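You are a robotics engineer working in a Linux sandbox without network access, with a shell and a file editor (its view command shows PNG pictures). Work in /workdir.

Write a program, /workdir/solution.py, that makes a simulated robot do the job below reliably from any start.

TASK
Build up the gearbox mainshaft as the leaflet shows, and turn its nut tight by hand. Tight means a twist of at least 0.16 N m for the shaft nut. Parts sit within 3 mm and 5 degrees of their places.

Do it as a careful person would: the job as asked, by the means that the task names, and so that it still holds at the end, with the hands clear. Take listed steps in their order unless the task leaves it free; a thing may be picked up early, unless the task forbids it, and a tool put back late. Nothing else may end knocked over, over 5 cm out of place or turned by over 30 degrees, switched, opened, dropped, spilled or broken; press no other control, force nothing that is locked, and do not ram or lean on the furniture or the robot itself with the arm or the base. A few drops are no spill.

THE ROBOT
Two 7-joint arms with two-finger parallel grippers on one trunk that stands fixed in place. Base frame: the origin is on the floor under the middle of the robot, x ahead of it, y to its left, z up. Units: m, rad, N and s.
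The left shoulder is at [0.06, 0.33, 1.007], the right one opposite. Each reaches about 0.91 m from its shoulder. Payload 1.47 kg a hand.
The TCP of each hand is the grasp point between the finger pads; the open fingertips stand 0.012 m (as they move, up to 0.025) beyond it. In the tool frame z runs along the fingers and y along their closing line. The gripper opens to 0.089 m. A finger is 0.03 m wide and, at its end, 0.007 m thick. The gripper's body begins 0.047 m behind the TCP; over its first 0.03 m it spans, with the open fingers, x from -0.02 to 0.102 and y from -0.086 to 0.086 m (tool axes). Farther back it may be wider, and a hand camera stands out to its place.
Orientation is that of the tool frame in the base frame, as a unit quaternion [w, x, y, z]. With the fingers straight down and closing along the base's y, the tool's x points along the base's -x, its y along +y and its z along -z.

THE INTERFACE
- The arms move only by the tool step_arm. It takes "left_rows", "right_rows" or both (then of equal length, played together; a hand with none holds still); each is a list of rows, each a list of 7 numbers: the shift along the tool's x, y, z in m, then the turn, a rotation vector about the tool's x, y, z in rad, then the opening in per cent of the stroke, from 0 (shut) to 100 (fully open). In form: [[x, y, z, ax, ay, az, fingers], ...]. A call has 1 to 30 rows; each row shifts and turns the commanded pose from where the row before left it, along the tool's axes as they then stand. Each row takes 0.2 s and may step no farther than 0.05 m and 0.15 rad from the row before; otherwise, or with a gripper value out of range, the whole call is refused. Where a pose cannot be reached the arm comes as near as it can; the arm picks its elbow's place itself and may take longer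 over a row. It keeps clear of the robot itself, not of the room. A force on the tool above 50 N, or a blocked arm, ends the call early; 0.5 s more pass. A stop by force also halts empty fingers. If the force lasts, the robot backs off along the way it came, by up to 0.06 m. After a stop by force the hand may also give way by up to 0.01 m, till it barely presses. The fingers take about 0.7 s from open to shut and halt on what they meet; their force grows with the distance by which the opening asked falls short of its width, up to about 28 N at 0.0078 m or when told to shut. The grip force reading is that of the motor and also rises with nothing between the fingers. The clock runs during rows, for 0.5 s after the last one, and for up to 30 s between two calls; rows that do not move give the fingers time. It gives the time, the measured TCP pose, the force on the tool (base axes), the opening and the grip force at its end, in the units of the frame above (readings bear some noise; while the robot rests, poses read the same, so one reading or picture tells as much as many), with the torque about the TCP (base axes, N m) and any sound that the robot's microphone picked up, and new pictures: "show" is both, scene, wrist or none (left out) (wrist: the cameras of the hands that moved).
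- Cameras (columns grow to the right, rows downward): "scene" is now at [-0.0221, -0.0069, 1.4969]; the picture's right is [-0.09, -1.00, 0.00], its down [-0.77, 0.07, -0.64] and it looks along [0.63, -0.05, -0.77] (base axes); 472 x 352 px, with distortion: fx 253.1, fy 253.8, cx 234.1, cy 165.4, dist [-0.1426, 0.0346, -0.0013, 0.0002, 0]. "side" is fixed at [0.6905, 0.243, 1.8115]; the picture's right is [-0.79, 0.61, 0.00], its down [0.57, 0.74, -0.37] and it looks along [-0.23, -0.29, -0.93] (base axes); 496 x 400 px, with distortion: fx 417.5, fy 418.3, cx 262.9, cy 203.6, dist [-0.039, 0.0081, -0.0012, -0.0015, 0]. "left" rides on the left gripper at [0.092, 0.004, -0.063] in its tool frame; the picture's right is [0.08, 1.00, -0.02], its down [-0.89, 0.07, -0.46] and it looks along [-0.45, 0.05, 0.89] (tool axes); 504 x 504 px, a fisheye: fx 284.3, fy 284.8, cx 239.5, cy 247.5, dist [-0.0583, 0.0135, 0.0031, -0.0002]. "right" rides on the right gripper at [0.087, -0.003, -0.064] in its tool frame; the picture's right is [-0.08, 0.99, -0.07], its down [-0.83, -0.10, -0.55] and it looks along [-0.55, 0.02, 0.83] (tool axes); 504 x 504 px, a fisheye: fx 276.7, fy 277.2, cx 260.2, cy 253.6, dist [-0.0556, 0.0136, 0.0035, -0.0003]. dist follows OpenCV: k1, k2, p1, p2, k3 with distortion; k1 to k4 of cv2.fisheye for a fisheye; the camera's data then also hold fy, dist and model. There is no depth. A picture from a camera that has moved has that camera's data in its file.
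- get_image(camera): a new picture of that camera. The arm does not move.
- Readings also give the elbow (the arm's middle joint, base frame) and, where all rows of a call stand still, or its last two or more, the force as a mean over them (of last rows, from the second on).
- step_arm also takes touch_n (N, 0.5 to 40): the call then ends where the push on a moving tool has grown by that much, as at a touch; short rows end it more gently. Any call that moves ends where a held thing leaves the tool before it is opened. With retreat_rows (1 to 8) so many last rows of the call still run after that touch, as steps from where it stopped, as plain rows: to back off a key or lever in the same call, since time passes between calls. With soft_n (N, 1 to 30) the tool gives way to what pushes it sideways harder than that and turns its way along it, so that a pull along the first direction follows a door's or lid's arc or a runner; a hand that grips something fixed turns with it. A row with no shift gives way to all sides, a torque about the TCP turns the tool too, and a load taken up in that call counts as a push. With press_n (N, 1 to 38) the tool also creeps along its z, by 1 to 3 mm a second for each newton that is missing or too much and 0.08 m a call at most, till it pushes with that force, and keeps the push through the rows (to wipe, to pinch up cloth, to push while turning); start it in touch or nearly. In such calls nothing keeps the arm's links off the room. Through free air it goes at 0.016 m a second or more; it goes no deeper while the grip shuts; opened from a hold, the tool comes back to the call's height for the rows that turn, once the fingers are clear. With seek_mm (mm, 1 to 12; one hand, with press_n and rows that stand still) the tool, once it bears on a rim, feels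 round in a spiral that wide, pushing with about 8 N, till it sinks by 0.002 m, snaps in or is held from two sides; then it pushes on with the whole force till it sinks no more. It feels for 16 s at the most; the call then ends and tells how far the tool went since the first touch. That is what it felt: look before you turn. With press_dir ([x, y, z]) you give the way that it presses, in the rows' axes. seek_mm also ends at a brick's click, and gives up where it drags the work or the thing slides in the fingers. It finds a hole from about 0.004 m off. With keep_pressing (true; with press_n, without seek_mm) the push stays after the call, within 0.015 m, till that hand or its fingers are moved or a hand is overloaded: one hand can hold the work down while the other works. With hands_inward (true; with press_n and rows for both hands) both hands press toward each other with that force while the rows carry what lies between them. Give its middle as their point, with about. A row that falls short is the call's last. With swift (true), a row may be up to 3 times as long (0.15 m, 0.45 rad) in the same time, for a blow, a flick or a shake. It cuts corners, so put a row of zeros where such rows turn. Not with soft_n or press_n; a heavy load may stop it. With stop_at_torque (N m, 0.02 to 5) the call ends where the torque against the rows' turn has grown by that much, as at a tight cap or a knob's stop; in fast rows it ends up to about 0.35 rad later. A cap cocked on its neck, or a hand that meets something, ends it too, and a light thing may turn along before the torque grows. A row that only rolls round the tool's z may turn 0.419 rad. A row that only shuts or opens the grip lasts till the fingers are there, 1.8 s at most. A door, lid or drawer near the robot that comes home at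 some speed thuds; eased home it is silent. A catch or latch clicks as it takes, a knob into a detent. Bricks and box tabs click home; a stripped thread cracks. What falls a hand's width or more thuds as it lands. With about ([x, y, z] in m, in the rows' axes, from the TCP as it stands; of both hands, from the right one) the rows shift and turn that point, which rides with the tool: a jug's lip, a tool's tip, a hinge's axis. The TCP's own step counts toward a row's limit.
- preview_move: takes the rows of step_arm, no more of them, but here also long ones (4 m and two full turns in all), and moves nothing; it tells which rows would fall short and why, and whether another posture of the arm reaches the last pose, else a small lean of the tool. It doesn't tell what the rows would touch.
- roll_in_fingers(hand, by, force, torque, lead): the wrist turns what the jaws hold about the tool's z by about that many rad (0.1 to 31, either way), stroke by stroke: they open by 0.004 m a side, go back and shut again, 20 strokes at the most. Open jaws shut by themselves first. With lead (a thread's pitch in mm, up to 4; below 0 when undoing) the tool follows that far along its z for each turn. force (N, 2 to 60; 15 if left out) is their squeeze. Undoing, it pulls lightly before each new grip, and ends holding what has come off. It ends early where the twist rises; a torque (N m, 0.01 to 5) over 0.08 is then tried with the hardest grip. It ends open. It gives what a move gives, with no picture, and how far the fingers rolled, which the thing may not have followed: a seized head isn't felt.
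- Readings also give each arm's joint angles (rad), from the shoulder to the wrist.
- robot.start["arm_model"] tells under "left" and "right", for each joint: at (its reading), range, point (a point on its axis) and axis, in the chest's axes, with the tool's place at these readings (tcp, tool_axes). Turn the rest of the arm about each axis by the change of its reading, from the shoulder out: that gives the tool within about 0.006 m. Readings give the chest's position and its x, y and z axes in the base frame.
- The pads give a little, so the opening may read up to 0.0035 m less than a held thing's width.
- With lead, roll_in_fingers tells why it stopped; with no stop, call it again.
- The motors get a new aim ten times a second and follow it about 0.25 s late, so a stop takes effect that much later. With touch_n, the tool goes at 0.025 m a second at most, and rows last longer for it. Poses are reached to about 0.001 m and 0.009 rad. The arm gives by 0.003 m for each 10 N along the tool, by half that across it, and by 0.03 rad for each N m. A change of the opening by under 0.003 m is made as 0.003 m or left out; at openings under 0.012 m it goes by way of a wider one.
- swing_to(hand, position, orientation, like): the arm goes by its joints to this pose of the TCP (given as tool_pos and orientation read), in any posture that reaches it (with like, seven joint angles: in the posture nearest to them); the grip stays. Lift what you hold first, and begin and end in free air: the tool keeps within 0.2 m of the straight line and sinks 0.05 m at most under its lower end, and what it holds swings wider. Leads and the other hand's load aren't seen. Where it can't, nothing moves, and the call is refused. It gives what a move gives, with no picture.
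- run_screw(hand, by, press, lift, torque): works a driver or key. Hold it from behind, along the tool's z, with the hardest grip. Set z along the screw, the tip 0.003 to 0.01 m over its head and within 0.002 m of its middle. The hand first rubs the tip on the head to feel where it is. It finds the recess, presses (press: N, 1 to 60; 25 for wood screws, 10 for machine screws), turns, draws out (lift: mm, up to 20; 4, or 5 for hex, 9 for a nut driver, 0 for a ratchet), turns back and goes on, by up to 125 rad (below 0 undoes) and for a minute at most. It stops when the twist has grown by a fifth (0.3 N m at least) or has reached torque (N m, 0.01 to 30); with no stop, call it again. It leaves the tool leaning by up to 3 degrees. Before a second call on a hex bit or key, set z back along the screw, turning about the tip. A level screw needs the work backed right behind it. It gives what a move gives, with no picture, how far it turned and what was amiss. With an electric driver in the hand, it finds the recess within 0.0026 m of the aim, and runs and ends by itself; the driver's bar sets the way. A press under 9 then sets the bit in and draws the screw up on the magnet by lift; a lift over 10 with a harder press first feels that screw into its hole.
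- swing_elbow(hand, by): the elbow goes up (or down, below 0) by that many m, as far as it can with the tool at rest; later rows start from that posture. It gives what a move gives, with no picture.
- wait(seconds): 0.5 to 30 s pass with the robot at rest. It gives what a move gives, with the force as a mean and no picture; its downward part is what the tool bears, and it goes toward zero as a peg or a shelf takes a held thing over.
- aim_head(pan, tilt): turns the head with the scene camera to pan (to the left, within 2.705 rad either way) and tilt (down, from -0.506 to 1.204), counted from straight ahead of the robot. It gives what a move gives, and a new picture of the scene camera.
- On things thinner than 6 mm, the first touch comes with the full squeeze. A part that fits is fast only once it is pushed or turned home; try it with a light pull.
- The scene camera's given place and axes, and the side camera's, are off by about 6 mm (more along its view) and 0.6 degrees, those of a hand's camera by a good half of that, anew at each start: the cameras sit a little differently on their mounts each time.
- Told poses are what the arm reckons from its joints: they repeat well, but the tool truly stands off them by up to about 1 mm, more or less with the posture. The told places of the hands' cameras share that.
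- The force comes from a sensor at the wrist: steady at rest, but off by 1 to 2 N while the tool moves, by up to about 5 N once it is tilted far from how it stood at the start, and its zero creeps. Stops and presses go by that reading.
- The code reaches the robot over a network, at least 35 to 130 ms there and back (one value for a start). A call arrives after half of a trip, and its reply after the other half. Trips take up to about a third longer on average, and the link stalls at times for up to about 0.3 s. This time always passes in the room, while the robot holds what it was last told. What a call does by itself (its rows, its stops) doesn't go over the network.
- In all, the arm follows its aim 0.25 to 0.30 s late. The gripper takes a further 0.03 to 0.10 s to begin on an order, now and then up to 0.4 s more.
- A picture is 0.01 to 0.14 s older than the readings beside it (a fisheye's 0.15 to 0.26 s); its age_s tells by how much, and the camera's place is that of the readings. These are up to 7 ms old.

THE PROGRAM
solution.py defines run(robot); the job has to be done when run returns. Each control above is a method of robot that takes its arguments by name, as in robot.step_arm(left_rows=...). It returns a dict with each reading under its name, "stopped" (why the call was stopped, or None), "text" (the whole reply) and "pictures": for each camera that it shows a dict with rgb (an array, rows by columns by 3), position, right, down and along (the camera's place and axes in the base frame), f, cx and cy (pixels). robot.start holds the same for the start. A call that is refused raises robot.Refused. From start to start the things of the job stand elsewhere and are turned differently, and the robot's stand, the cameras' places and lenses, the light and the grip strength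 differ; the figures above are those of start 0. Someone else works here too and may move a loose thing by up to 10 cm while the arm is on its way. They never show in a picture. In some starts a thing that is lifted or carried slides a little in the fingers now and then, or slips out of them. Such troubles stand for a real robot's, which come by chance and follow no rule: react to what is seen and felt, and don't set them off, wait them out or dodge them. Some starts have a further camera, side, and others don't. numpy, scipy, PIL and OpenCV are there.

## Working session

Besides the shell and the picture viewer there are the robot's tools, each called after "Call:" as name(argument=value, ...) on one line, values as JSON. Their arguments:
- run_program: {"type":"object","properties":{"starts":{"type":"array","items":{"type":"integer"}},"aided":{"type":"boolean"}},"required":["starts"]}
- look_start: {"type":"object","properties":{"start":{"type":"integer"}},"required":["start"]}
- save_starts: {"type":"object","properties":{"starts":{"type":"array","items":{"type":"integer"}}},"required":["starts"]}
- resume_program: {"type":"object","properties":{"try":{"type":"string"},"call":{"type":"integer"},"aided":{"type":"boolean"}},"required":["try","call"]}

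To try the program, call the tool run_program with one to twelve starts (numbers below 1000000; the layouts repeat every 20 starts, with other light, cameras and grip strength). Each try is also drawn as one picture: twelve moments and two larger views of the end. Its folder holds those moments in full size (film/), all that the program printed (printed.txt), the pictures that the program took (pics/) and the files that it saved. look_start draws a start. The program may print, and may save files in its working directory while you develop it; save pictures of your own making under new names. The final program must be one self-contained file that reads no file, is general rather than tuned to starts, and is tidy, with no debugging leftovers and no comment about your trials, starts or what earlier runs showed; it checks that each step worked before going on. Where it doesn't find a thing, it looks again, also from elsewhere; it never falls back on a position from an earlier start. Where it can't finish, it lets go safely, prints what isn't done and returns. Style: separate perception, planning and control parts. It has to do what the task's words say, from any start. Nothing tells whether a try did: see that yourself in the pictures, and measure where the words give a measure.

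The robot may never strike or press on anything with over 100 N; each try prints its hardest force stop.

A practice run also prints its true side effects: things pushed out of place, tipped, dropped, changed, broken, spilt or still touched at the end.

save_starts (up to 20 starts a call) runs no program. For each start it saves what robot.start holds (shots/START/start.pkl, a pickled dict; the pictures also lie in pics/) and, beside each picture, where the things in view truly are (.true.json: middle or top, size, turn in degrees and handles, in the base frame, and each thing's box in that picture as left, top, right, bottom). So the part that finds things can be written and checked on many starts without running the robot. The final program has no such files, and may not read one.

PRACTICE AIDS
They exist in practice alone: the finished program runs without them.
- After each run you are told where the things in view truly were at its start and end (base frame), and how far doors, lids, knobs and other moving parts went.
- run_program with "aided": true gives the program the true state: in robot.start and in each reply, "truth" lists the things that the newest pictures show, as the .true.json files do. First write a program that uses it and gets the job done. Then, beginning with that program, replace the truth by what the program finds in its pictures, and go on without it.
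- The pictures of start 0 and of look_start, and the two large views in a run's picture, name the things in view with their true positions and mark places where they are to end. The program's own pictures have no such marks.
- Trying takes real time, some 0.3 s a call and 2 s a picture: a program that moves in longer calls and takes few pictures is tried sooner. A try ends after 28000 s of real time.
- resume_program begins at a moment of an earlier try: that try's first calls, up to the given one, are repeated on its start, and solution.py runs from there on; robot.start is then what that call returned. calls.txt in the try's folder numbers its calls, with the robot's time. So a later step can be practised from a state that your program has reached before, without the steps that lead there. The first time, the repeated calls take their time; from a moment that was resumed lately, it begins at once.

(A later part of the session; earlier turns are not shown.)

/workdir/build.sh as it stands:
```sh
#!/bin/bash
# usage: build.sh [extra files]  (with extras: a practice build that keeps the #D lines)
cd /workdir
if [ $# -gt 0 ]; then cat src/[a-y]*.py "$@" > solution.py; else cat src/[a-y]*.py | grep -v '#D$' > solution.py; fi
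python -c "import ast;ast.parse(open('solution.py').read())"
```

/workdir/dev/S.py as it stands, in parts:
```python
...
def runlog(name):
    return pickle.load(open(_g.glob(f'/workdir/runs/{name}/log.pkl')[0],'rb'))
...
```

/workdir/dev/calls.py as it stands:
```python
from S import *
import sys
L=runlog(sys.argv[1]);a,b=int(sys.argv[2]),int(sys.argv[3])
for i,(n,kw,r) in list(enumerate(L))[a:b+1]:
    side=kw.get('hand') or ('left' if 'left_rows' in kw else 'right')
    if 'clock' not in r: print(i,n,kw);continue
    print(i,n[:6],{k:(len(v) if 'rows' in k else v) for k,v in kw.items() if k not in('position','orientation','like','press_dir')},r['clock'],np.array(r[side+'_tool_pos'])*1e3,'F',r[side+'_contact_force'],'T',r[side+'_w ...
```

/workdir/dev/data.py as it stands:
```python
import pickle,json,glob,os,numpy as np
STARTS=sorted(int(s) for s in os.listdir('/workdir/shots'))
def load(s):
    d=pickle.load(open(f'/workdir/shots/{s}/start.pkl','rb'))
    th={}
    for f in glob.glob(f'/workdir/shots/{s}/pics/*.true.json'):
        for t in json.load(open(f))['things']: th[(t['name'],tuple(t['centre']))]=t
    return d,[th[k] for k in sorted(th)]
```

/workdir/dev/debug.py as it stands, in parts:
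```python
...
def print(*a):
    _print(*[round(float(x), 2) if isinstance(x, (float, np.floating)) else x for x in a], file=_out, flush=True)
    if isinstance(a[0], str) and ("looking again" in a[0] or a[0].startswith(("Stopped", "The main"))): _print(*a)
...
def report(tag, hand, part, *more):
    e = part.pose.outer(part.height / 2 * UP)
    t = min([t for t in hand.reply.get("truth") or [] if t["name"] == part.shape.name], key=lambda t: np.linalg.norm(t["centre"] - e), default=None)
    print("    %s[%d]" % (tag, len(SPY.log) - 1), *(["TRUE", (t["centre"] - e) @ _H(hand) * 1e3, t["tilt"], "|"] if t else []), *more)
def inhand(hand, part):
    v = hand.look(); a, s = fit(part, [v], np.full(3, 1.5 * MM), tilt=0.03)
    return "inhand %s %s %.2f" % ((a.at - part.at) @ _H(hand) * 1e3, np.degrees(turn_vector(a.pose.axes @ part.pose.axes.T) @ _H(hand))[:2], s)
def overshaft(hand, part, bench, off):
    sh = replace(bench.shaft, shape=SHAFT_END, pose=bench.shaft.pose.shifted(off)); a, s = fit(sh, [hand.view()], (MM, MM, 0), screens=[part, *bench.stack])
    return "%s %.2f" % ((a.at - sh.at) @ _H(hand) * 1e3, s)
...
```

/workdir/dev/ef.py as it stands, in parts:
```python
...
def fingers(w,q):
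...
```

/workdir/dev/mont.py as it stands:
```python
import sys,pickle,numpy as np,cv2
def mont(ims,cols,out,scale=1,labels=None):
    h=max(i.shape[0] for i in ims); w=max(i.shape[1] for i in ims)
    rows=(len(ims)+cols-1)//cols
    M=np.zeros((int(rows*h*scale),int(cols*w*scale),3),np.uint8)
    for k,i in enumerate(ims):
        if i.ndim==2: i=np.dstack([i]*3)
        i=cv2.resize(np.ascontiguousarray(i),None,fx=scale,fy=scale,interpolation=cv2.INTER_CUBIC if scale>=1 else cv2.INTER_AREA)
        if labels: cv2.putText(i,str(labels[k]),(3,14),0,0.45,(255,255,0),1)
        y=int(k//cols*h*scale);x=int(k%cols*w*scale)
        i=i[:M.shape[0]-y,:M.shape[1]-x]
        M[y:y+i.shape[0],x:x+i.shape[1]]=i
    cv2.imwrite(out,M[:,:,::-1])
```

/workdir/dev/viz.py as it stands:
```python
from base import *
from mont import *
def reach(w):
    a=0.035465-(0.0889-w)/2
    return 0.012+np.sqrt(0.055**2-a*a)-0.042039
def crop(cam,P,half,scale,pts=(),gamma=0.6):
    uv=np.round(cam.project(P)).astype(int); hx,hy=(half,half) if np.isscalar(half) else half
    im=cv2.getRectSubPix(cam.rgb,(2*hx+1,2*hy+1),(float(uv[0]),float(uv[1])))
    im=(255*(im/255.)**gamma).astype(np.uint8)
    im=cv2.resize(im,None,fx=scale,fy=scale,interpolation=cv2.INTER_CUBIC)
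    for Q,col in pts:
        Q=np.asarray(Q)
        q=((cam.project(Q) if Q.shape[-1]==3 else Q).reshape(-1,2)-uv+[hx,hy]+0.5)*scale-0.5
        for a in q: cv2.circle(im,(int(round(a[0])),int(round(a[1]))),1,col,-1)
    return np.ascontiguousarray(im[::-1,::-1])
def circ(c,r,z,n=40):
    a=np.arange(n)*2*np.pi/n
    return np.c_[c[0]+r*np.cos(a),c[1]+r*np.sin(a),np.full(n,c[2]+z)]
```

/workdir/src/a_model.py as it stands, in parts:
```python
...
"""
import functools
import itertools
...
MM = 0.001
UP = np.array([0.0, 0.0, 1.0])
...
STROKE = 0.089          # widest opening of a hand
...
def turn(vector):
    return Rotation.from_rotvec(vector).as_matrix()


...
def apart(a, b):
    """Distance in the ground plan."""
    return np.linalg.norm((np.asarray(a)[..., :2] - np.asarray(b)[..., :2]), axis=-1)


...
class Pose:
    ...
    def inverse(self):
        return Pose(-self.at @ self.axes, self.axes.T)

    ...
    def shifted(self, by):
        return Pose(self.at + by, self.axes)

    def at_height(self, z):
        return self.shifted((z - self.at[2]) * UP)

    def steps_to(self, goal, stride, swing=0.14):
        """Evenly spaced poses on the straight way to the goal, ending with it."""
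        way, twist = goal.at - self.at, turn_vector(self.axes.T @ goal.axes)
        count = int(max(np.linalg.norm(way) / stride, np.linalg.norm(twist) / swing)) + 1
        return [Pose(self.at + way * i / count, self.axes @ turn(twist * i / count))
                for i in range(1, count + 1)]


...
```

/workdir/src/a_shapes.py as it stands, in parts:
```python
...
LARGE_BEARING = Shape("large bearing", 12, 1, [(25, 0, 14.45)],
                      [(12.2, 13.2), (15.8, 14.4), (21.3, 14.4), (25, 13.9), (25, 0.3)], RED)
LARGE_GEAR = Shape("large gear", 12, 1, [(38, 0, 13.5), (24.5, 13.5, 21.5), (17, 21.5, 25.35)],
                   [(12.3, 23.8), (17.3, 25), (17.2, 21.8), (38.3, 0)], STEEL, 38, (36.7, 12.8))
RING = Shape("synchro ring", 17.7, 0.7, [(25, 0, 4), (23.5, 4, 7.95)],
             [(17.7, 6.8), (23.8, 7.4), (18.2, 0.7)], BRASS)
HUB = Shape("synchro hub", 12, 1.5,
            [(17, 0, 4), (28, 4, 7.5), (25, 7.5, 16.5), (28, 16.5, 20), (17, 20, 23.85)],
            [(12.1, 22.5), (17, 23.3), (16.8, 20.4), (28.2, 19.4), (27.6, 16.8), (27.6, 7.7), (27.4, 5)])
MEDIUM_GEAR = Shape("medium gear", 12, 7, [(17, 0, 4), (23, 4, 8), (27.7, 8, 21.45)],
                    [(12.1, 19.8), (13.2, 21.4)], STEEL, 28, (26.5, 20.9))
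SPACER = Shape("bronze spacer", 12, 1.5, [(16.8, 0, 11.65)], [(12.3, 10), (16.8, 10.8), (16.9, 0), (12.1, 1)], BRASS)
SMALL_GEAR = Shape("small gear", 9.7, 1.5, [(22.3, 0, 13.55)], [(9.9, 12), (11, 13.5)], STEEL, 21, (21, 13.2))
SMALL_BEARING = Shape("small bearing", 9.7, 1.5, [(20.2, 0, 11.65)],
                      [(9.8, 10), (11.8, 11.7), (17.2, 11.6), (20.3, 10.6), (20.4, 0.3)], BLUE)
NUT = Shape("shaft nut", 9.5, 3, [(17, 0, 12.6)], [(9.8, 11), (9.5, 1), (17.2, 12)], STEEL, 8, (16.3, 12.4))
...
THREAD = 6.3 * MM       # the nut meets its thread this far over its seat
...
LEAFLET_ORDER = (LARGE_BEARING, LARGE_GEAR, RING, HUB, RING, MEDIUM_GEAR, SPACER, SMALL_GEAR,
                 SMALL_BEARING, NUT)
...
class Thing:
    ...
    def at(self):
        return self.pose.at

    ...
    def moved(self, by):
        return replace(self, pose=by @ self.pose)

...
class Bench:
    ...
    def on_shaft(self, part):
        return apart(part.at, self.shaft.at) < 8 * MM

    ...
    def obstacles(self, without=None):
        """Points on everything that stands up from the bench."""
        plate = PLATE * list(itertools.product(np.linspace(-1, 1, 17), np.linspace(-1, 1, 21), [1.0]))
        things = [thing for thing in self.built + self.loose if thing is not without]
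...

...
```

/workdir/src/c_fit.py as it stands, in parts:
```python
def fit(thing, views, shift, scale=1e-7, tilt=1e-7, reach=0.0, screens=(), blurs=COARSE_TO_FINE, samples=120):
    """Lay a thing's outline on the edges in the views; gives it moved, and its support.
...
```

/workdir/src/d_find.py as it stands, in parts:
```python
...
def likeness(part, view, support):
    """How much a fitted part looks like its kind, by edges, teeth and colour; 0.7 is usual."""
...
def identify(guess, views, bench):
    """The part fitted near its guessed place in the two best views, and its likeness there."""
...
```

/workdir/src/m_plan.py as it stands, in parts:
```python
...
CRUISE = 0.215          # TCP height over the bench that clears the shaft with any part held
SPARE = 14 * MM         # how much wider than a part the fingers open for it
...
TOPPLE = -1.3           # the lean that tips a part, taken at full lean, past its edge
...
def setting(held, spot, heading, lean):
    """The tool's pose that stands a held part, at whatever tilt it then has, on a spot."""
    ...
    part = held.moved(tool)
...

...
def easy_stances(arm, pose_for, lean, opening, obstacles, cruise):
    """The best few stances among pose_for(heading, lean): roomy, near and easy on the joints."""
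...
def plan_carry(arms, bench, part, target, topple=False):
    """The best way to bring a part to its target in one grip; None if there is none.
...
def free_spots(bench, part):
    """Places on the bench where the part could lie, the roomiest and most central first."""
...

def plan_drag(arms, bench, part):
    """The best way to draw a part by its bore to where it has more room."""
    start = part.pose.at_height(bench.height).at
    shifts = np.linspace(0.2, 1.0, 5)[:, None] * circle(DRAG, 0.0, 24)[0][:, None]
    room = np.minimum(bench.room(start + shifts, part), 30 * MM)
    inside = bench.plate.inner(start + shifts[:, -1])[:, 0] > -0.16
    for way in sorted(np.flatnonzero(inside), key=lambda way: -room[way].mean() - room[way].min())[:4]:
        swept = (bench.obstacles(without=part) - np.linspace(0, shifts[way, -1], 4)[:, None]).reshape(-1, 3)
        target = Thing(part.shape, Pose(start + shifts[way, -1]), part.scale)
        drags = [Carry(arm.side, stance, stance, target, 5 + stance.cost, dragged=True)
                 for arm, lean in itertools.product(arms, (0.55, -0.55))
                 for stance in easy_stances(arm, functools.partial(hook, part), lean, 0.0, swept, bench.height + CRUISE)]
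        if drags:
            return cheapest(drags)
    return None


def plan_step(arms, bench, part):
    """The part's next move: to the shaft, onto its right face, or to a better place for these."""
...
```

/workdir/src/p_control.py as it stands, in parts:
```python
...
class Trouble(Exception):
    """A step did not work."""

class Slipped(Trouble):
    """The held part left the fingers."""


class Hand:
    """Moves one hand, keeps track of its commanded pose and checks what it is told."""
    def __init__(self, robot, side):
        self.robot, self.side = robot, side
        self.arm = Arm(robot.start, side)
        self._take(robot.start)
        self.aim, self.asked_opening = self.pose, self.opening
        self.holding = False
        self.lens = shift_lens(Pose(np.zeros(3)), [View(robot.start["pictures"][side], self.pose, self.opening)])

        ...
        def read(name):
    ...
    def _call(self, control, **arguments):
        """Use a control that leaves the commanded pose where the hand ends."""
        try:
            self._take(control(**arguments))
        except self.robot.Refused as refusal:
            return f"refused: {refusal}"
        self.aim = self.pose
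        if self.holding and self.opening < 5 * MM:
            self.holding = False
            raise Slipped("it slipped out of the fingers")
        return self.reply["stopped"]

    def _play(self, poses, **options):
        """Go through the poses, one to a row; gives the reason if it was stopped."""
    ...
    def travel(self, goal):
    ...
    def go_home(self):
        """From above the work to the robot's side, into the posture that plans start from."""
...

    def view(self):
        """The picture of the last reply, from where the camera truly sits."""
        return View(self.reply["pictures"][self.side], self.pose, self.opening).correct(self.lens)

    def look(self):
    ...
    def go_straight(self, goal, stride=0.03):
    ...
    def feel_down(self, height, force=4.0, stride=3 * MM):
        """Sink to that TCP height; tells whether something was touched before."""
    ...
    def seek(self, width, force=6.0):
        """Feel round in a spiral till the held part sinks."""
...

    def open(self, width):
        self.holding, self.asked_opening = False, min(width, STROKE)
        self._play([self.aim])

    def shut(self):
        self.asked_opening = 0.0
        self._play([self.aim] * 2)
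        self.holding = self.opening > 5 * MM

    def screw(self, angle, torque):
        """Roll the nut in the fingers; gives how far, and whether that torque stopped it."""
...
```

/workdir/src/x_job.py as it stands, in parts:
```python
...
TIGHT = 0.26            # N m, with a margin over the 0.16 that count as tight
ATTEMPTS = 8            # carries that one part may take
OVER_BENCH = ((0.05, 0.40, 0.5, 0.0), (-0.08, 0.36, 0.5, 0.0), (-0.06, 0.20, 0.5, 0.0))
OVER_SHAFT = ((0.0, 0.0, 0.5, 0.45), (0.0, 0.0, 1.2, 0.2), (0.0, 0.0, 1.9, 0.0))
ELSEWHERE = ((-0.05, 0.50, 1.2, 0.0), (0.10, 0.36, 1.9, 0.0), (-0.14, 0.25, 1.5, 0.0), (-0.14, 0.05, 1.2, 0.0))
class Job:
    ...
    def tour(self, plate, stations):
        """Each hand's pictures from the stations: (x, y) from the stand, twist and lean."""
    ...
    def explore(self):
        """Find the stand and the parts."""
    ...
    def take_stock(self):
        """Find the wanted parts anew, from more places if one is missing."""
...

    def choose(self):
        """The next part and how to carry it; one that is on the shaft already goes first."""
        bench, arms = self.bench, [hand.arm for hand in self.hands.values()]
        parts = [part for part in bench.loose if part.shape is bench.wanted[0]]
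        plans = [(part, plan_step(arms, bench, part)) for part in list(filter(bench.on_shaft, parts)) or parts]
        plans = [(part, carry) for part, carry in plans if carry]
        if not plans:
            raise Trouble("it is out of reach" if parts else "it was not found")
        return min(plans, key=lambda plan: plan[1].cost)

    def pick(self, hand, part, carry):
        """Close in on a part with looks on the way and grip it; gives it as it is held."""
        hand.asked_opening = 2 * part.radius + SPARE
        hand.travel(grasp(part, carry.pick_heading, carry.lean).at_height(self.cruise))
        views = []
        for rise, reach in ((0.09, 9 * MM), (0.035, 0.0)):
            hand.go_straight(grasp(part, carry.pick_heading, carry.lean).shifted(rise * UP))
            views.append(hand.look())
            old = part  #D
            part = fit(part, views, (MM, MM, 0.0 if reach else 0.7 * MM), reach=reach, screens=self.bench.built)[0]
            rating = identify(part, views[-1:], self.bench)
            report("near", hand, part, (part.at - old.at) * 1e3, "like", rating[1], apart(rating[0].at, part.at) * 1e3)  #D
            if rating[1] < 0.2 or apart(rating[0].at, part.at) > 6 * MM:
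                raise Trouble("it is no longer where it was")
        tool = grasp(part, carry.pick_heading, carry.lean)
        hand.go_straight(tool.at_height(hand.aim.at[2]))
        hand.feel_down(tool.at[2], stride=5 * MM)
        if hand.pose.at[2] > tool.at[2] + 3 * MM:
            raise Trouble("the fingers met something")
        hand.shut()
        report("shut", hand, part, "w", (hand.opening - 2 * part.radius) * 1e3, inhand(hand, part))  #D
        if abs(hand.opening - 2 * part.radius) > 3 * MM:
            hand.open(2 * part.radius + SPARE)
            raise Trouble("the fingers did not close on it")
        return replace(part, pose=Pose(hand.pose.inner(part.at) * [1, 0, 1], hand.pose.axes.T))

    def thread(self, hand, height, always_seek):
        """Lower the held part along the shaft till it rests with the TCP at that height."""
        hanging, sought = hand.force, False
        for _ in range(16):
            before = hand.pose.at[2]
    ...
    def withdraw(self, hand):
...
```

View /workdir/runs/016_start114/film.png

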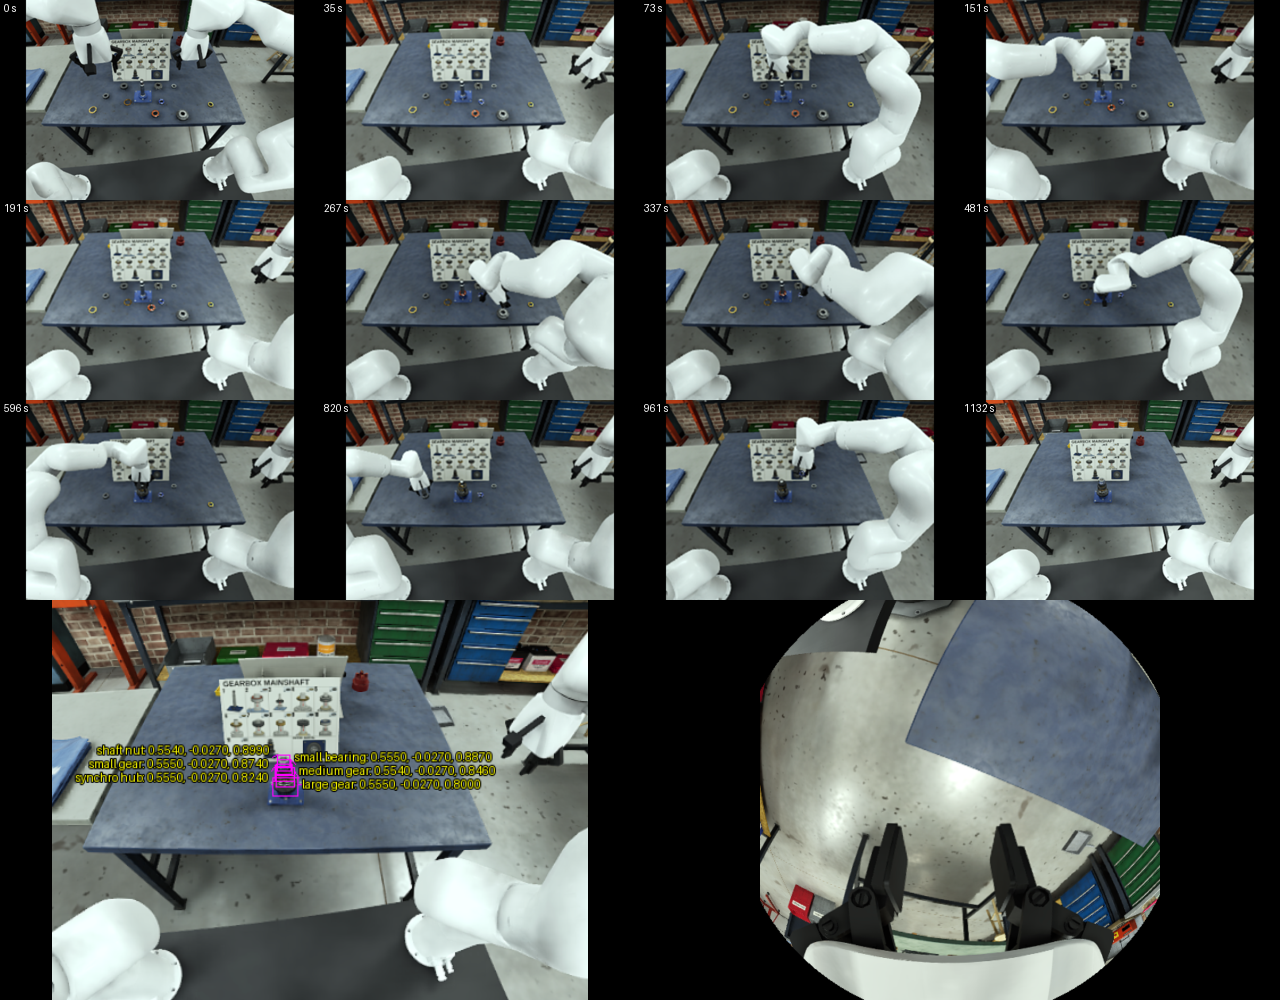

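```bash
cd /workdir && cp -r src dev/src_backup_016 && python - <<'E'
import re
p='src/p_control.py';s=open(p).read()
s=s.replace('''        self.holding = False
        self.lens =''','''        self.holding = 0.0      # the width of what it holds
        self.lens =''')
s=s.replace('''        if self.holding and self.opening < 5 * MM:
            self.holding = False
            raise Slipped("it slipped out of the fingers")''','''        if self.opening < self.holding - 4 * MM:
            self.holding = 0.0
            raise Trouble("it slipped out of the fingers")''')
s=s.replace('''class Slipped(Trouble):
    """The held part left the fingers."""


''','')
s=s.replace('''    def open(self, width):
        self.holding, self.asked_opening = False, min(width, STROKE)
        self._play([self.aim])

    def shut(self):
        self.asked_opening = 0.0
        self._play([self.aim] * 2)
        self.holding = self.opening > 5 * MM
''','''    def sweep(self, goal, force=3.0):
        """Go slowly to the goal while bearing down."""
        self._play(self.aim.steps_to(goal, 2.2 * MM), press_n=force, press_dir=(-UP @ self.aim.axes).tolist())

    def open(self, width):
        self.holding, self.asked_opening = 0.0, min(width, STROKE)
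        self._play([self.aim])

    def grip(self, width):
        """Shut the fingers on something that wide."""
        self.asked_opening = 0.0
        self._play([self.aim] * 2)
        if abs(self.opening - width) > 3 * MM:
            raise Trouble("the fingers did not close on it")
        self.holding = self.opening
''')
s=s.replace("self.holding = False\n        stopped","self.holding = 0.0\n        stopped")
open(p,'w').write(s)

p='src/m_plan.py';s=open(p).read()
s=s.replace('''def plan_drag(arms''','''def plan_rest(arm, bench, held, lean):
    """The tool's pose that puts a held part back on the bench; None if there is none."""
    for spot in free_spots(bench, held):
        for stance in easy_stances(arm, functools.partial(setting, held, spot.at), lean, 2 * held.radius + SPARE,
                                   bench.obstacles(), bench.height + CRUISE):
            return stance.tool
    return None


def plan_drag(arms''')
open(p,'w').write(s)

p='src/x_job.py';s=open(p).read()
a=s.index('    def choose(self)')
s=s[:a]+'''    def choose(self):
        """The next part and how to move it; one that is on the shaft already goes first."""
        bench, arms = self.bench, [hand.arm for hand in self.hands.values()]
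        parts = [part for part in bench.loose if part.shape.upright is bench.wanted[0]]
        plans = [(part, plan_step(arms, bench, part)) for part in list(filter(bench.on_shaft, parts)) or parts]
        plans = [(part, carry) for part, carry in plans if carry]
        if not plans:
            raise Trouble("it is out of reach" if parts else "it was not found")
        return min(plans, key=lambda plan: plan[1].cost)

    def approach(self, hand, part, pose_for):
        """Close in on a part with looks on the way; gives it as this hand sees it."""
        part, views = part.moved(Pose(self.offsets[hand.side])), []
        hand.travel(pose_for(part).at_height(self.cruise))
        for rise, reach in ((0.09, 9 * MM), (0.035, 0.0)):
            hand.go_straight(pose_for(part).shifted(rise * UP))
            views.append(hand.look())
            old = part  #D
            part = fit(part, views, (MM, MM, 0.0), reach=reach, screens=self.bench.built)[0]
            again, rating = identify(part, views[-1:], self.bench)
            report("near", hand, part, (part.at - old.at) * 1e3, "like", rating, apart(again.at, part.at) * 1e3)  #D
            if rating < 0.2 or apart(again.at, part.at) > 6 * MM:
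                raise Trouble("it is no longer where it was")
        hand.go_straight(pose_for(part).at_height(hand.aim.at[2]))
        return part

    def pick(self, hand, part, stance):
        """Grip a part; gives it as it is held, in the tool's axes."""
        pose_for = functools.partial(grasp, heading=stance.heading, lean=stance.lean)
        hand.asked_opening = 2 * part.radius + SPARE
        part = self.approach(hand, part, pose_for)
        hand.feel_down(pose_for(part).at[2], stride=5 * MM)
        if hand.pose.at[2] > pose_for(part).at[2] + 3 * MM:
            raise Trouble("the fingers met something")
        hand.grip(2 * part.radius)
        report("shut", hand, part, "w", (hand.opening - 2 * part.radius) * 1e3, inhand(hand, part))  #D
        held = part.moved(hand.pose.inverse())
        return held.moved(Pose(held.at * [0, -1, 0]))

    def bring(self, hand, goal):
        """Lift what is held clear of everything, and come down onto the goal."""
        hand.go_straight(hand.aim.at_height(self.cruise))
        hand.travel(goal.at_height(self.cruise))
        hand.go_straight(goal, 0.015)

    def thread(self, hand, height, always_seek):
        """Lower the held part along the shaft; gives how far over that TCP height it came to rest."""
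        hanging, stalls = hand.force, 0
        for _ in range(16):
            before = hand.pose.at[2]
            if not hand.feel_down(height - 5 * MM) and hand.force[2] - hanging[2] < 2.0:
                raise Trouble("it met no seat")
            gap, push = hand.pose.at[2] - height, hand.force - hanging
            print("      gap %.1f" % (gap * 1e3), "F", push)  #D
            if gap < 1.5 * MM and not always_seek:
                break
            if gap < 1.5 * MM or before - hand.pose.at[2] < MM:
                hand.seek(4 * MM)
                print("      seek %.1f" % ((hand.pose.at[2] - height) * 1e3), "F", hand.force - hanging)  #D
                stalls += before - hand.pose.at[2] < 2 * MM
                if hand.pose.at[2] - height < SEATED or stalls == 2:
                    break
            elif np.linalg.norm(push[:2]) > 1.0:
                hand.go_straight(hand.aim.shifted(push * [1, 1, 0] * 0.17 * MM))
        return hand.pose.at[2] - height

    def tighten(self, hand, height):
        """Run the nut down its thread to that TCP height, till the full twist turns it no more."""
        for _ in range(6):
            rolled, resisted = hand.screw(31.0, TIGHT)
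            if resisted and rolled < 0.3:
                print("      nut gap %.1f" % ((hand.pose.at[2] - height) * 1e3))  #D
                if hand.pose.at[2] - height < 3.5 * MM:
                    return
                hand.screw(-31.0, 2 * TIGHT)
                raise Trouble("it stuck on its thread")
        raise Trouble("it did not get tight")

    def put_on(self, hand, held, carry):
        """Bring the held part over the shaft, seat it, let go and see that it sits."""
        bench, seat = self.bench, carry.target.moved(Pose(self.offsets[hand.side]))
        tool = setting(held, seat.at, carry.put.heading, carry.put.lean)
        if not bench.on_shaft(held.moved(hand.pose)):
            self.bring(hand, tool.shifted((bench.height + bench.shaft.height + 10 * MM - seat.at[2]) * UP))
            part = held.moved(hand.pose)  #D
            report("over", hand, part, inhand(hand, part), "shaft", overshaft(hand, part, bench, self.offsets[hand.side]))  #D
        gap = self.thread(hand, tool.at[2] + (THREAD if seat.shape is NUT else 0.0), always_seek=seat.shape is RING)
        print("    end", (hand.pose.at - tool.at) @ turn(carry.put.heading * UP) * 1e3)  #D
        if gap > SEATED:
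            raise Trouble("it jammed on the shaft")
        if seat.shape is NUT:
            self.tighten(hand, tool.at[2])
        hand.open(2 * seat.radius + SPARE)
        hand.go_straight(hand.aim.shifted(0.035 * UP))
        view = hand.look()
        part, support = fit(seat, [view], (0.0, 0.0, 2 * MM), tilt=0.03, screens=bench.built)
        report("seat", hand, seat, (part.at - seat.at) * 1e3, "tilt", np.degrees(part.tilt), support, likeness(part, view, support))  #D
        if support < 0.2:
            raise Trouble("it is not to be seen on its seat")
        bench.stack.append(carry.target)

    def lay_down(self, hand, held, tool):
        """Set the held part on the bench with the tool at that pose, and back away from it."""
        self.bring(hand, tool.shifted(0.025 * UP))
        hand.feel_down(tool.at[2] - 3 * MM)
        hand.open(2 * held.radius + SPARE)
        hand.go_straight(hand.aim.shifted(3 * MM * UP) @ Pose(-0.05 * UP), 0.01)

    def drag(self, hand, part, carry):
        """Draw a part to its target by a finger's corner in its bore."""
        pose_for = functools.partial(hook, heading=carry.pick.heading, lean=carry.pick.lean)
        hand.asked_opening = 0.0
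        part = self.approach(hand, part, pose_for)
        if not hand.feel_down(pose_for(part).at[2] - 20 * MM, force=3.0):
            raise Trouble("the fingers did not find its bore")
        hand.sweep(hand.aim.shifted((carry.target.at - part.at) * [1, 1, 0]))

    def perform(self, part, carry):
        """Make one planned move; however it ends, the hand is empty and at home afterwards."""
        bench, hand, held = self.bench, self.hands[carry.side], None
        print("=====", part.shape.name, carry.side, carry.pick.lean, round(carry.pick.heading, 2), round(carry.put.heading, 2), "cost %.2f" % carry.cost, "" if bench.on_shaft(carry.target) else "DRAG" if carry.dragged else "TOPPLE" if carry.put.lean == TOPPLE else "RELAY", "call", len(SPY.log))  #D
        try:
            bench.loose.remove(part)
            if carry.dragged:
                self.drag(hand, part, carry)
                return
            held = self.pick(hand, part, carry.pick)
            if bench.on_shaft(carry.target):
                self.put_on(hand, held, carry)
            else:
                self.lay_down(hand, held, setting(held, carry.target.at, carry.put.heading, carry.put.lean))
        except Trouble:
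            if hand.holding and (tool := plan_rest(hand.arm, bench, held, carry.pick.lean)):
                self.lay_down(hand, held, tool)
            raise
        finally:
            if hand.asked_opening == 0.0 and not carry.dragged:
                hand.open(2 * part.radius + SPARE)
            hand.withdraw(self.cruise)

    def build(self):
        self.explore()
        attempts = collections.Counter()
        while self.bench.wanted:
            count, name = len(self.bench.stack), self.bench.wanted[0].name
            attempts[count] += 1
            if attempts[count] > ATTEMPTS:
                raise Trouble(f"the {name} could not be fitted")
            try:
                if attempts[count] > 1:
                    self.take_stock()
                self.perform(*self.choose())
            except Trouble as trouble:
                print(f"{name}: {trouble}; looking again")


def run(robot):
    job = Job(robot)
    try:
        job.build()
        print("The mainshaft is built up and its nut is tight.")
    except Trouble as trouble:
        wanted = job.bench.wanted if job.bench else LEAFLET_ORDER
        print(f"Stopped: {trouble}. Not done: {', '.join(shape.name for shape in wanted)}.")
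'''
s=s.replace('ATTEMPTS = 8            # carries that one part may take\n','SEATED = 2.5 * MM       # a part that rests no higher than this over its seat is home\nATTEMPTS = 10           # moves that one part may take\n')
open(p,'w').write(s)

p='src/p_control.py';s=open(p).read()
s=s.replace('''    def view(self):''','''    def withdraw(self, height):
        """Rise to at least that height, and go home."""
        if self.aim.at[2] < height - MM:
            self._play(self.aim.steps_to(self.aim.at_height(height), 0.03))
        self.go_home()

    def view(self):''')
open(p,'w').write(s)
p='src/a_model.py';s=open(p).read()
s=s.replace("import functools","import collections\nimport functools")
open(p,'w').write(s)
E
cat > dev/stage1.py <<'E'

# ---- staging: flip the asymmetric parts, survey, drag one
def _stage(robot):
    job = Job(robot); job.explore(); b = job.bench; arms = [h.arm for h in job.hands.values()]
    for part in [p for p in b.loose if p.shape in (LARGE_GEAR, MEDIUM_GEAR, RING, NUT, SMALL_GEAR)]:
        carry = next(filter(None, (plan_carry(arms, b, part, spot, topple=True) for spot in free_spots(b, part)[:12:2])), None)
        try: job.perform(part, carry)
        except Trouble as t: print("trouble", t, "looking again")
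        b.loose.append(carry.target.moved(Pose(turn(carry.put.heading * UP) @ [part.radius, 0, 0])))
    print("SURVEY", len(SPY.log))
    job.tour(b.plate, OVER_BENCH + OVER_SHAFT)
    for part in [p for p in b.loose if p.shape in (LARGE_BEARING, HUB, SPACER)]:
        carry = plan_drag(arms, b, part); print(part.at * 1e3, carry.target.at * 1e3)
        try: job.perform(part, carry)
        except Trouble as t: print("trouble", t, "looking again")
_run = _stage
E
./build.sh dev/debug.py dev/stage1.py
```

```text
(no output)
```

Call:
run_program(starts=[0,4], aided=true)

```text
start 0: the program ran to its end; ended at 259 s after 122 calls; force stops 0; side effects: none; picture: runs/017_start0/film.png
truly, at the start (base frame, m): large bearing middle [0.573, 0.292, 0.748], turned 165.0 degrees; large gear middle [0.566, -0.267, 0.754], turned 69.0 degrees; synchro hub middle [0.524, -0.015, 0.753], turned 173.0 degrees; medium gear middle [0.642, -0.419, 0.752], turned 76.0 degrees; bronze spacer middle [0.57, 0.058, 0.747], turned 49.0 degrees; small gear middle [0.453, 0.114, 0.748], turned 10.0 degrees; small bearing middle [0.66, -0.205, 0.747], turned 107.0 degrees; synchro ring middle [0.486, -0.131, 0.745], turned 129.0 degrees; synchro ring middle [0.643, -0.309, 0.745], turned -148.0 degrees; shaft nut middle [0.726, 0.189, 0.748], turned -156.0 degrees
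truly, at the end (base frame, m): 
Traceback (most recent call last):
  File "solution.py", line 1300, in run
    try: _run(SPY)
         ~~~~^^^^^
  File "solution.py", line 1310, in _stage
    try: job.perform(part, carry)
         ~~~~~~~~~~~^^^^^^^^^^^^^
  File "solution.py", line 1219, in perform
    bench, hand, held = self.bench, self.hands[carry.side], None
                                               ^^^^^^^^^^
AttributeError: 'NoneType' object has no attribute 'side'

start 4: the program ran to its end; ended at 65 s after 32 calls; force stops 0; side effects: none; picture: runs/017_start4/film.png
truly, at the start (base frame, m): large bearing middle [0.564, 0.29, 0.752], turned -171.0 degrees; large gear middle [0.603, 0.014, 0.757], turned -118.0 degrees; synchro hub middle [0.53, 0.519, 0.757], turned 63.0 degrees; medium gear middle [0.637, 0.225, 0.755], turned -75.0 degrees; bronze spacer middle [0.692, -0.06, 0.751], turned -24.0 degrees; small gear middle [0.468, 0.036, 0.752], turned -48.0 degrees; small bearing middle [0.576, -0.139, 0.751], turned -33.0 degrees; synchro ring middle [0.39, 0.199, 0.749], turned -65.0 degrees; synchro ring middle [0.475, 0.218, 0.749], turned 35.0 degrees; shaft nut middle [0.476, 0.372, 0.751], turned -132.0 degrees
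truly, at the end (base frame, m): large bearing middle [0.564, 0.29, 0.752], turned -171.0 degrees; large gear middle [0.603, 0.014, 0.757], turned -118.0 degrees; synchro hub middle [0.53, 0.519, 0.757], turned 63.0 degrees; medium gear middle [0.637, 0.225, 0.755], turned -75.0 degrees; bronze spacer middle [0.692, -0.06, 0.751], turned -24.0 degrees; small gear middle [0.468, 0.036, 0.752], turned -48.0 degrees; small bearing middle [0.576, -0.139, 0.751], turned -33.0 degrees; synchro ring middle [0.39, 0.199, 0.749], turned -65.0 degrees; synchro ring middle [0.475, 0.218, 0.749], turned 35.0 degrees; shaft nut middle [0.476, 0.372, 0.751], turned -132.0 degrees
Traceback (most recent call last):
  File "solution.py", line 1300, in run
    try: _run(SPY)
         ~~~~^^^^^
  File "solution.py", line 1310, in _stage
    try: job.perform(part, carry)
         ~~~~~~~~~~~^^^^^^^^^^^^^
  File "solution.py", line 1219, in perform
    bench, hand, held = self.bench, self.hands[carry.side], None
                                               ^^^^^^^^^^
AttributeError: 'NoneType' object has no attribute 'side'
```

```bash
cd /workdir && cat runs/017_start0/out.txt | cut -c1-170; cd dev; python - <<'E'
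from S import *
L=runlog('017_start0')
last={}
for i,(n,kw,r) in enumerate(L):
    for t in r.get('truth') or []:
        k=(t['name'],tuple(t['centre']),t['tilt'])
        if k not in last and t['tilt']>0: print(i,t)
        last[k]=1
E
python calls.py 017_start0 41 52
```

```text
bench [ 613.6 -116.8  741.5] 0.99 0.57 [742.2 741.2 740.8 741.6 741.5 741.3 741.5 742.6 741.6 741. ]
bench [ 613.8 -116.8  741.8] 0.99 0.6 [742.5 741.5 741.3 741.9 741.8 741.6 741.2 743.  742.  741.5]
shaft [ 613.8 -116.9  741.7] 0.99 {'left': array([0.2, 0.1, 0.3]), 'right': array([ 0. , -0.4, -1.1])} 10
===== small gear left 0.63 0.87 0.7 cost 1.31 TOPPLE call 33
    near[35] TRUE [-0.8  1.2 -0.7] 0 | [ 0.3 -0.   0. ] like 0.61 0.02
    near[37] TRUE [-1.   1.2 -0.7] 0 | [0.2 0.1 0. ] like 0.59 0.37
    shut[41] TRUE [-1.   1.2 -0.7] 0 | w 0.28 inhand [ 2.  -2.   2.6] [1.3 4.8] 0.41
===== synchro ring left 0.63 -0.52 1.22 cost 1.30 TOPPLE call 51
    near[53] TRUE [-0.1 -0.6 -0.9] 0 | [-0.2  0.3 -0. ] like 0.72 0.04
    near[55] TRUE [-0.1 -0.7 -0.9] 0 | [ 0.  0. -0.] like 0.6 1.06
    shut[59] TRUE [-0.1 -0.7 -0.9] 0 | w -0.07 inhand [1.8 0.5 0.3] [1.9 0.4] 0.48
===== large gear right 0.63 -0.52 -0.87 cost 0.73 TOPPLE call 69
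    near[71] [-0.9  0.2 -0. ] like 0.61 0.13
    near[73] [ 0.2 -0.3 -0. ] like 0.44 0.22
    shut[77] w -1.25 inhand [ 3.8 -2.1  0.4] [-1.1 -1.8] 0.33
===== synchro ring right 0.63 -0.7 -1.4 cost 0.78 TOPPLE call 87
    near[89] [-0.  0. -0.] like 0.7 0.08
    near[91] [ 0.1 -0.1 -0. ] like 0.57 0.09
    shut[95] w -0.07 inhand [ 1.  -0.3  0.4] [-0.8  2.6] 0.48
===== medium gear right 0.63 -1.22 -1.57 cost 0.84 TOPPLE call 105
    near[107] [ 2.3 -1.   0. ] like 0.61 0.17
    near[109] [-0.7 -0.5 -0. ] like 0.57 0.44
    shut[113] w -1.13 inhand [ 4.8  3.9 -0.5] [5.6 3.4] 0.28
calls 123 clock 258.9 cpu 24
43 {'name': 'small gear', 'centre': [0.498, 0.124, 0.962], 'size': [0.044, 0.044, 0.013], 'yaw': -72.0, 'tilt': 111, 'foot_top_z': [0.93, 0.994]}
44 {'name': 'small gear', 'centre': [0.499, 0.124, 0.791], 'size': [0.044, 0.044, 0.013], 'yaw': -72.0, 'tilt': 111, 'foot_top_z': [0.759, 0.823]}
45 {'name': 'small gear', 'centre': [0.499, 0.124, 0.777], 'size': [0.044, 0.044, 0.013], 'yaw': -72.0, 'tilt': 110, 'foot_top_z': [0.745, 0.809]}
46 {'name': 'small gear', 'centre': [0.51, 0.142, 0.748], 'size': [0.044, 0.044, 0.013], 'yaw': -86.0, 'tilt': 180, 'foot_top_z': [0.741, 0.755]}
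61 {'name': 'synchro ring', 'centre': [0.613, 0.155, 0.961], 'size': [0.05, 0.05, 0.008], 'yaw': 117.0, 'tilt': 111, 'foot_top_z': [0.929, 0.992]}
62 {'name': 'synchro ring', 'centre': [0.613, 0.156, 0.789], 'size': [0.05, 0.05, 0.008], 'yaw': 117.0, 'tilt': 110, 'foot_top_z': [0.758, 0.82]}
63 {'name': 'synchro ring', 'centre': [0.613, 0.156, 0.776], 'size': [0.05, 0.05, 0.008], 'yaw': 117.0, 'tilt': 110, 'foot_top_z': [0.744, 0.807]}
41 step_a {'left_rows': 1, 'show': 'wrist'} 95.7 [451.9 110.6 771.4] F [0.3, -0.2, 0.5] T [-0.02, 0.06, 0.04] w 0.0445  
42 step_a {'left_rows': 7} 97.8 [451.9 112.1 957.1] F [0.2, -0.1, -0.7] T [0.0, 0.03, 0.02] w 0.0445  
43 step_a {'left_rows': 15} 101.3 [516.6 139.1 957.3] F [0.0, 0.0, -1.3] T [0.0, -0.02, -0.03] w 0.0445  
44 step_a {'left_rows': 12} 104.3 [516.9 139.  786.3] F [0.8, 0.3, -0.9] T [0.03, -0.04, -0.07] w 0.0445  
45 step_a {'left_rows': 10, 'touch_n': 4.0} 106.3 [517.  139.1 772.1] F [0.4, -0.2, -0.6] T [0.08, -0.08, -0.08] w 0.0445  stopped in row 7 (left hand): the force on the tool changed by as 
46 step_a {'left_rows': 1} 107.3 [517.1 139.2 772.3] F [0.5, 0.3, 0.2] T [0.01, -0.02, -0.04] w 0.0577  
47 step_a {'left_rows': 6} 109.1 [553.5 169.5 788.5] F [0.5, 0.5, -0.2] T [-0.03, 0.02, -0.02] w 0.0577  
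48 step_a {'left_rows': 6} 111.1 [554.1 169.8 957.5] F [0.8, 0.3, 0.3] T [0.01, -0.02, -0.06] w 0.0577  
49 step_a {'left_rows': 15} 114.8 [ 338.5  550.  1060.9] F [0.6, 0.4, -0.4] T [-0.06, 0.08, -0.01] w 0.0577  
50 swing_ {'hand': 'left'} 116.5 [ 339.8  549.7 1059.9] F [0.3, -0.3, -0.6] T [0.06, 0.05, -0.01] w 0.0577  
51 step_a {'left_rows': 24} 122.1 [ 481.2 -129.3  956.4] F [0.1, -0.2, -0.2] T [0.01, 0.0, 0.01] w 0.0636  
52 step_a {'left_rows': 4} 123.5 [ 482.1 -129.3  860.3] F [0.2, -0.3, -0.2] T [0.03, 0.01, 0.03] w 0.0636  
```

View /workdir/runs/017_start0/film.png

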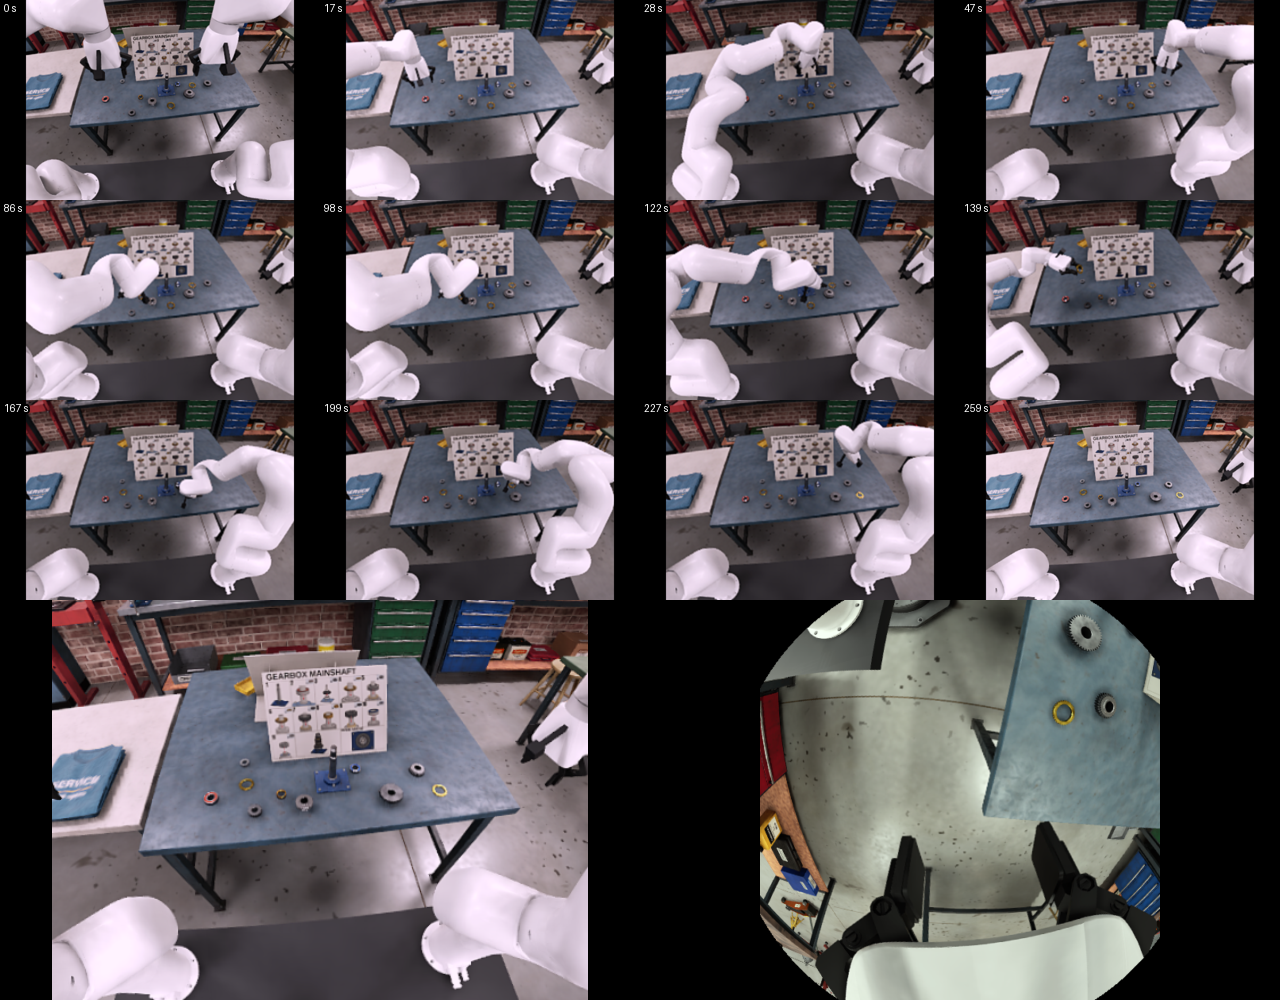

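```bash
cd /workdir && cat > dev/stage1.py <<'E'

# ---- staging: lean some parts, survey; flip the asymmetric parts, survey, drag one
def _stage(robot):
    job = Job(robot); job.explore(); b = job.bench; arms = [h.arm for h in job.hands.values()]
    rng = np.random.default_rng(int(b.shaft.at[0] * 1e6))
    def do(part, carry):
        if carry is None: print("no plan", part.shape.name); return False
        try: job.perform(part, carry)
        except Trouble as t: print("trouble", t, "looking again")
        return True
    for part in [p for p in b.loose if p.shape in (LARGE_BEARING, SPACER)][:1] + [p for p in b.loose if p.shape in (HUB, RING, NUT)][:1]:
        carry = plan_drag(arms, b, part)
        if do(part, carry): print("DRAGGED", part.at * 1e3, carry.target.at * 1e3); b.loose.append(carry.target)
    job.take_stock()
    for p in b.loose: print(p.shape.name, p.at * 1e3)
    for part in [p for p in b.loose if p.shape in (LARGE_GEAR, MEDIUM_GEAR, RING, NUT, SMALL_BEARING)]:
        carry = next(filter(None, (plan_carry(arms, b, part, spot, topple=True) for spot in free_spots(b, part)[:12:2])), None)
        if do(part, carry): b.loose.append(carry.target.moved(Pose(turn(carry.put.heading * UP) @ [part.radius, 0, 0])))
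    print("SURVEY", len(SPY.log))
    job.tour(b.plate, OVER_BENCH + OVER_SHAFT + ELSEWHERE)
    _pk.dump(dict(lens={s: (h.lens.at, h.lens.axes) for s, h in job.hands.items()}, plate=(b.plate.at, b.plate.axes), leaflet=b.leaflet, scale=b.shaft.scale, loose=[(p.shape.name, p.at) for p in b.loose]), open("bench.pkl", "wb"))
_run = _stage
E
./build.sh dev/debug.py dev/stage1.py
```

```text
(no output)
```

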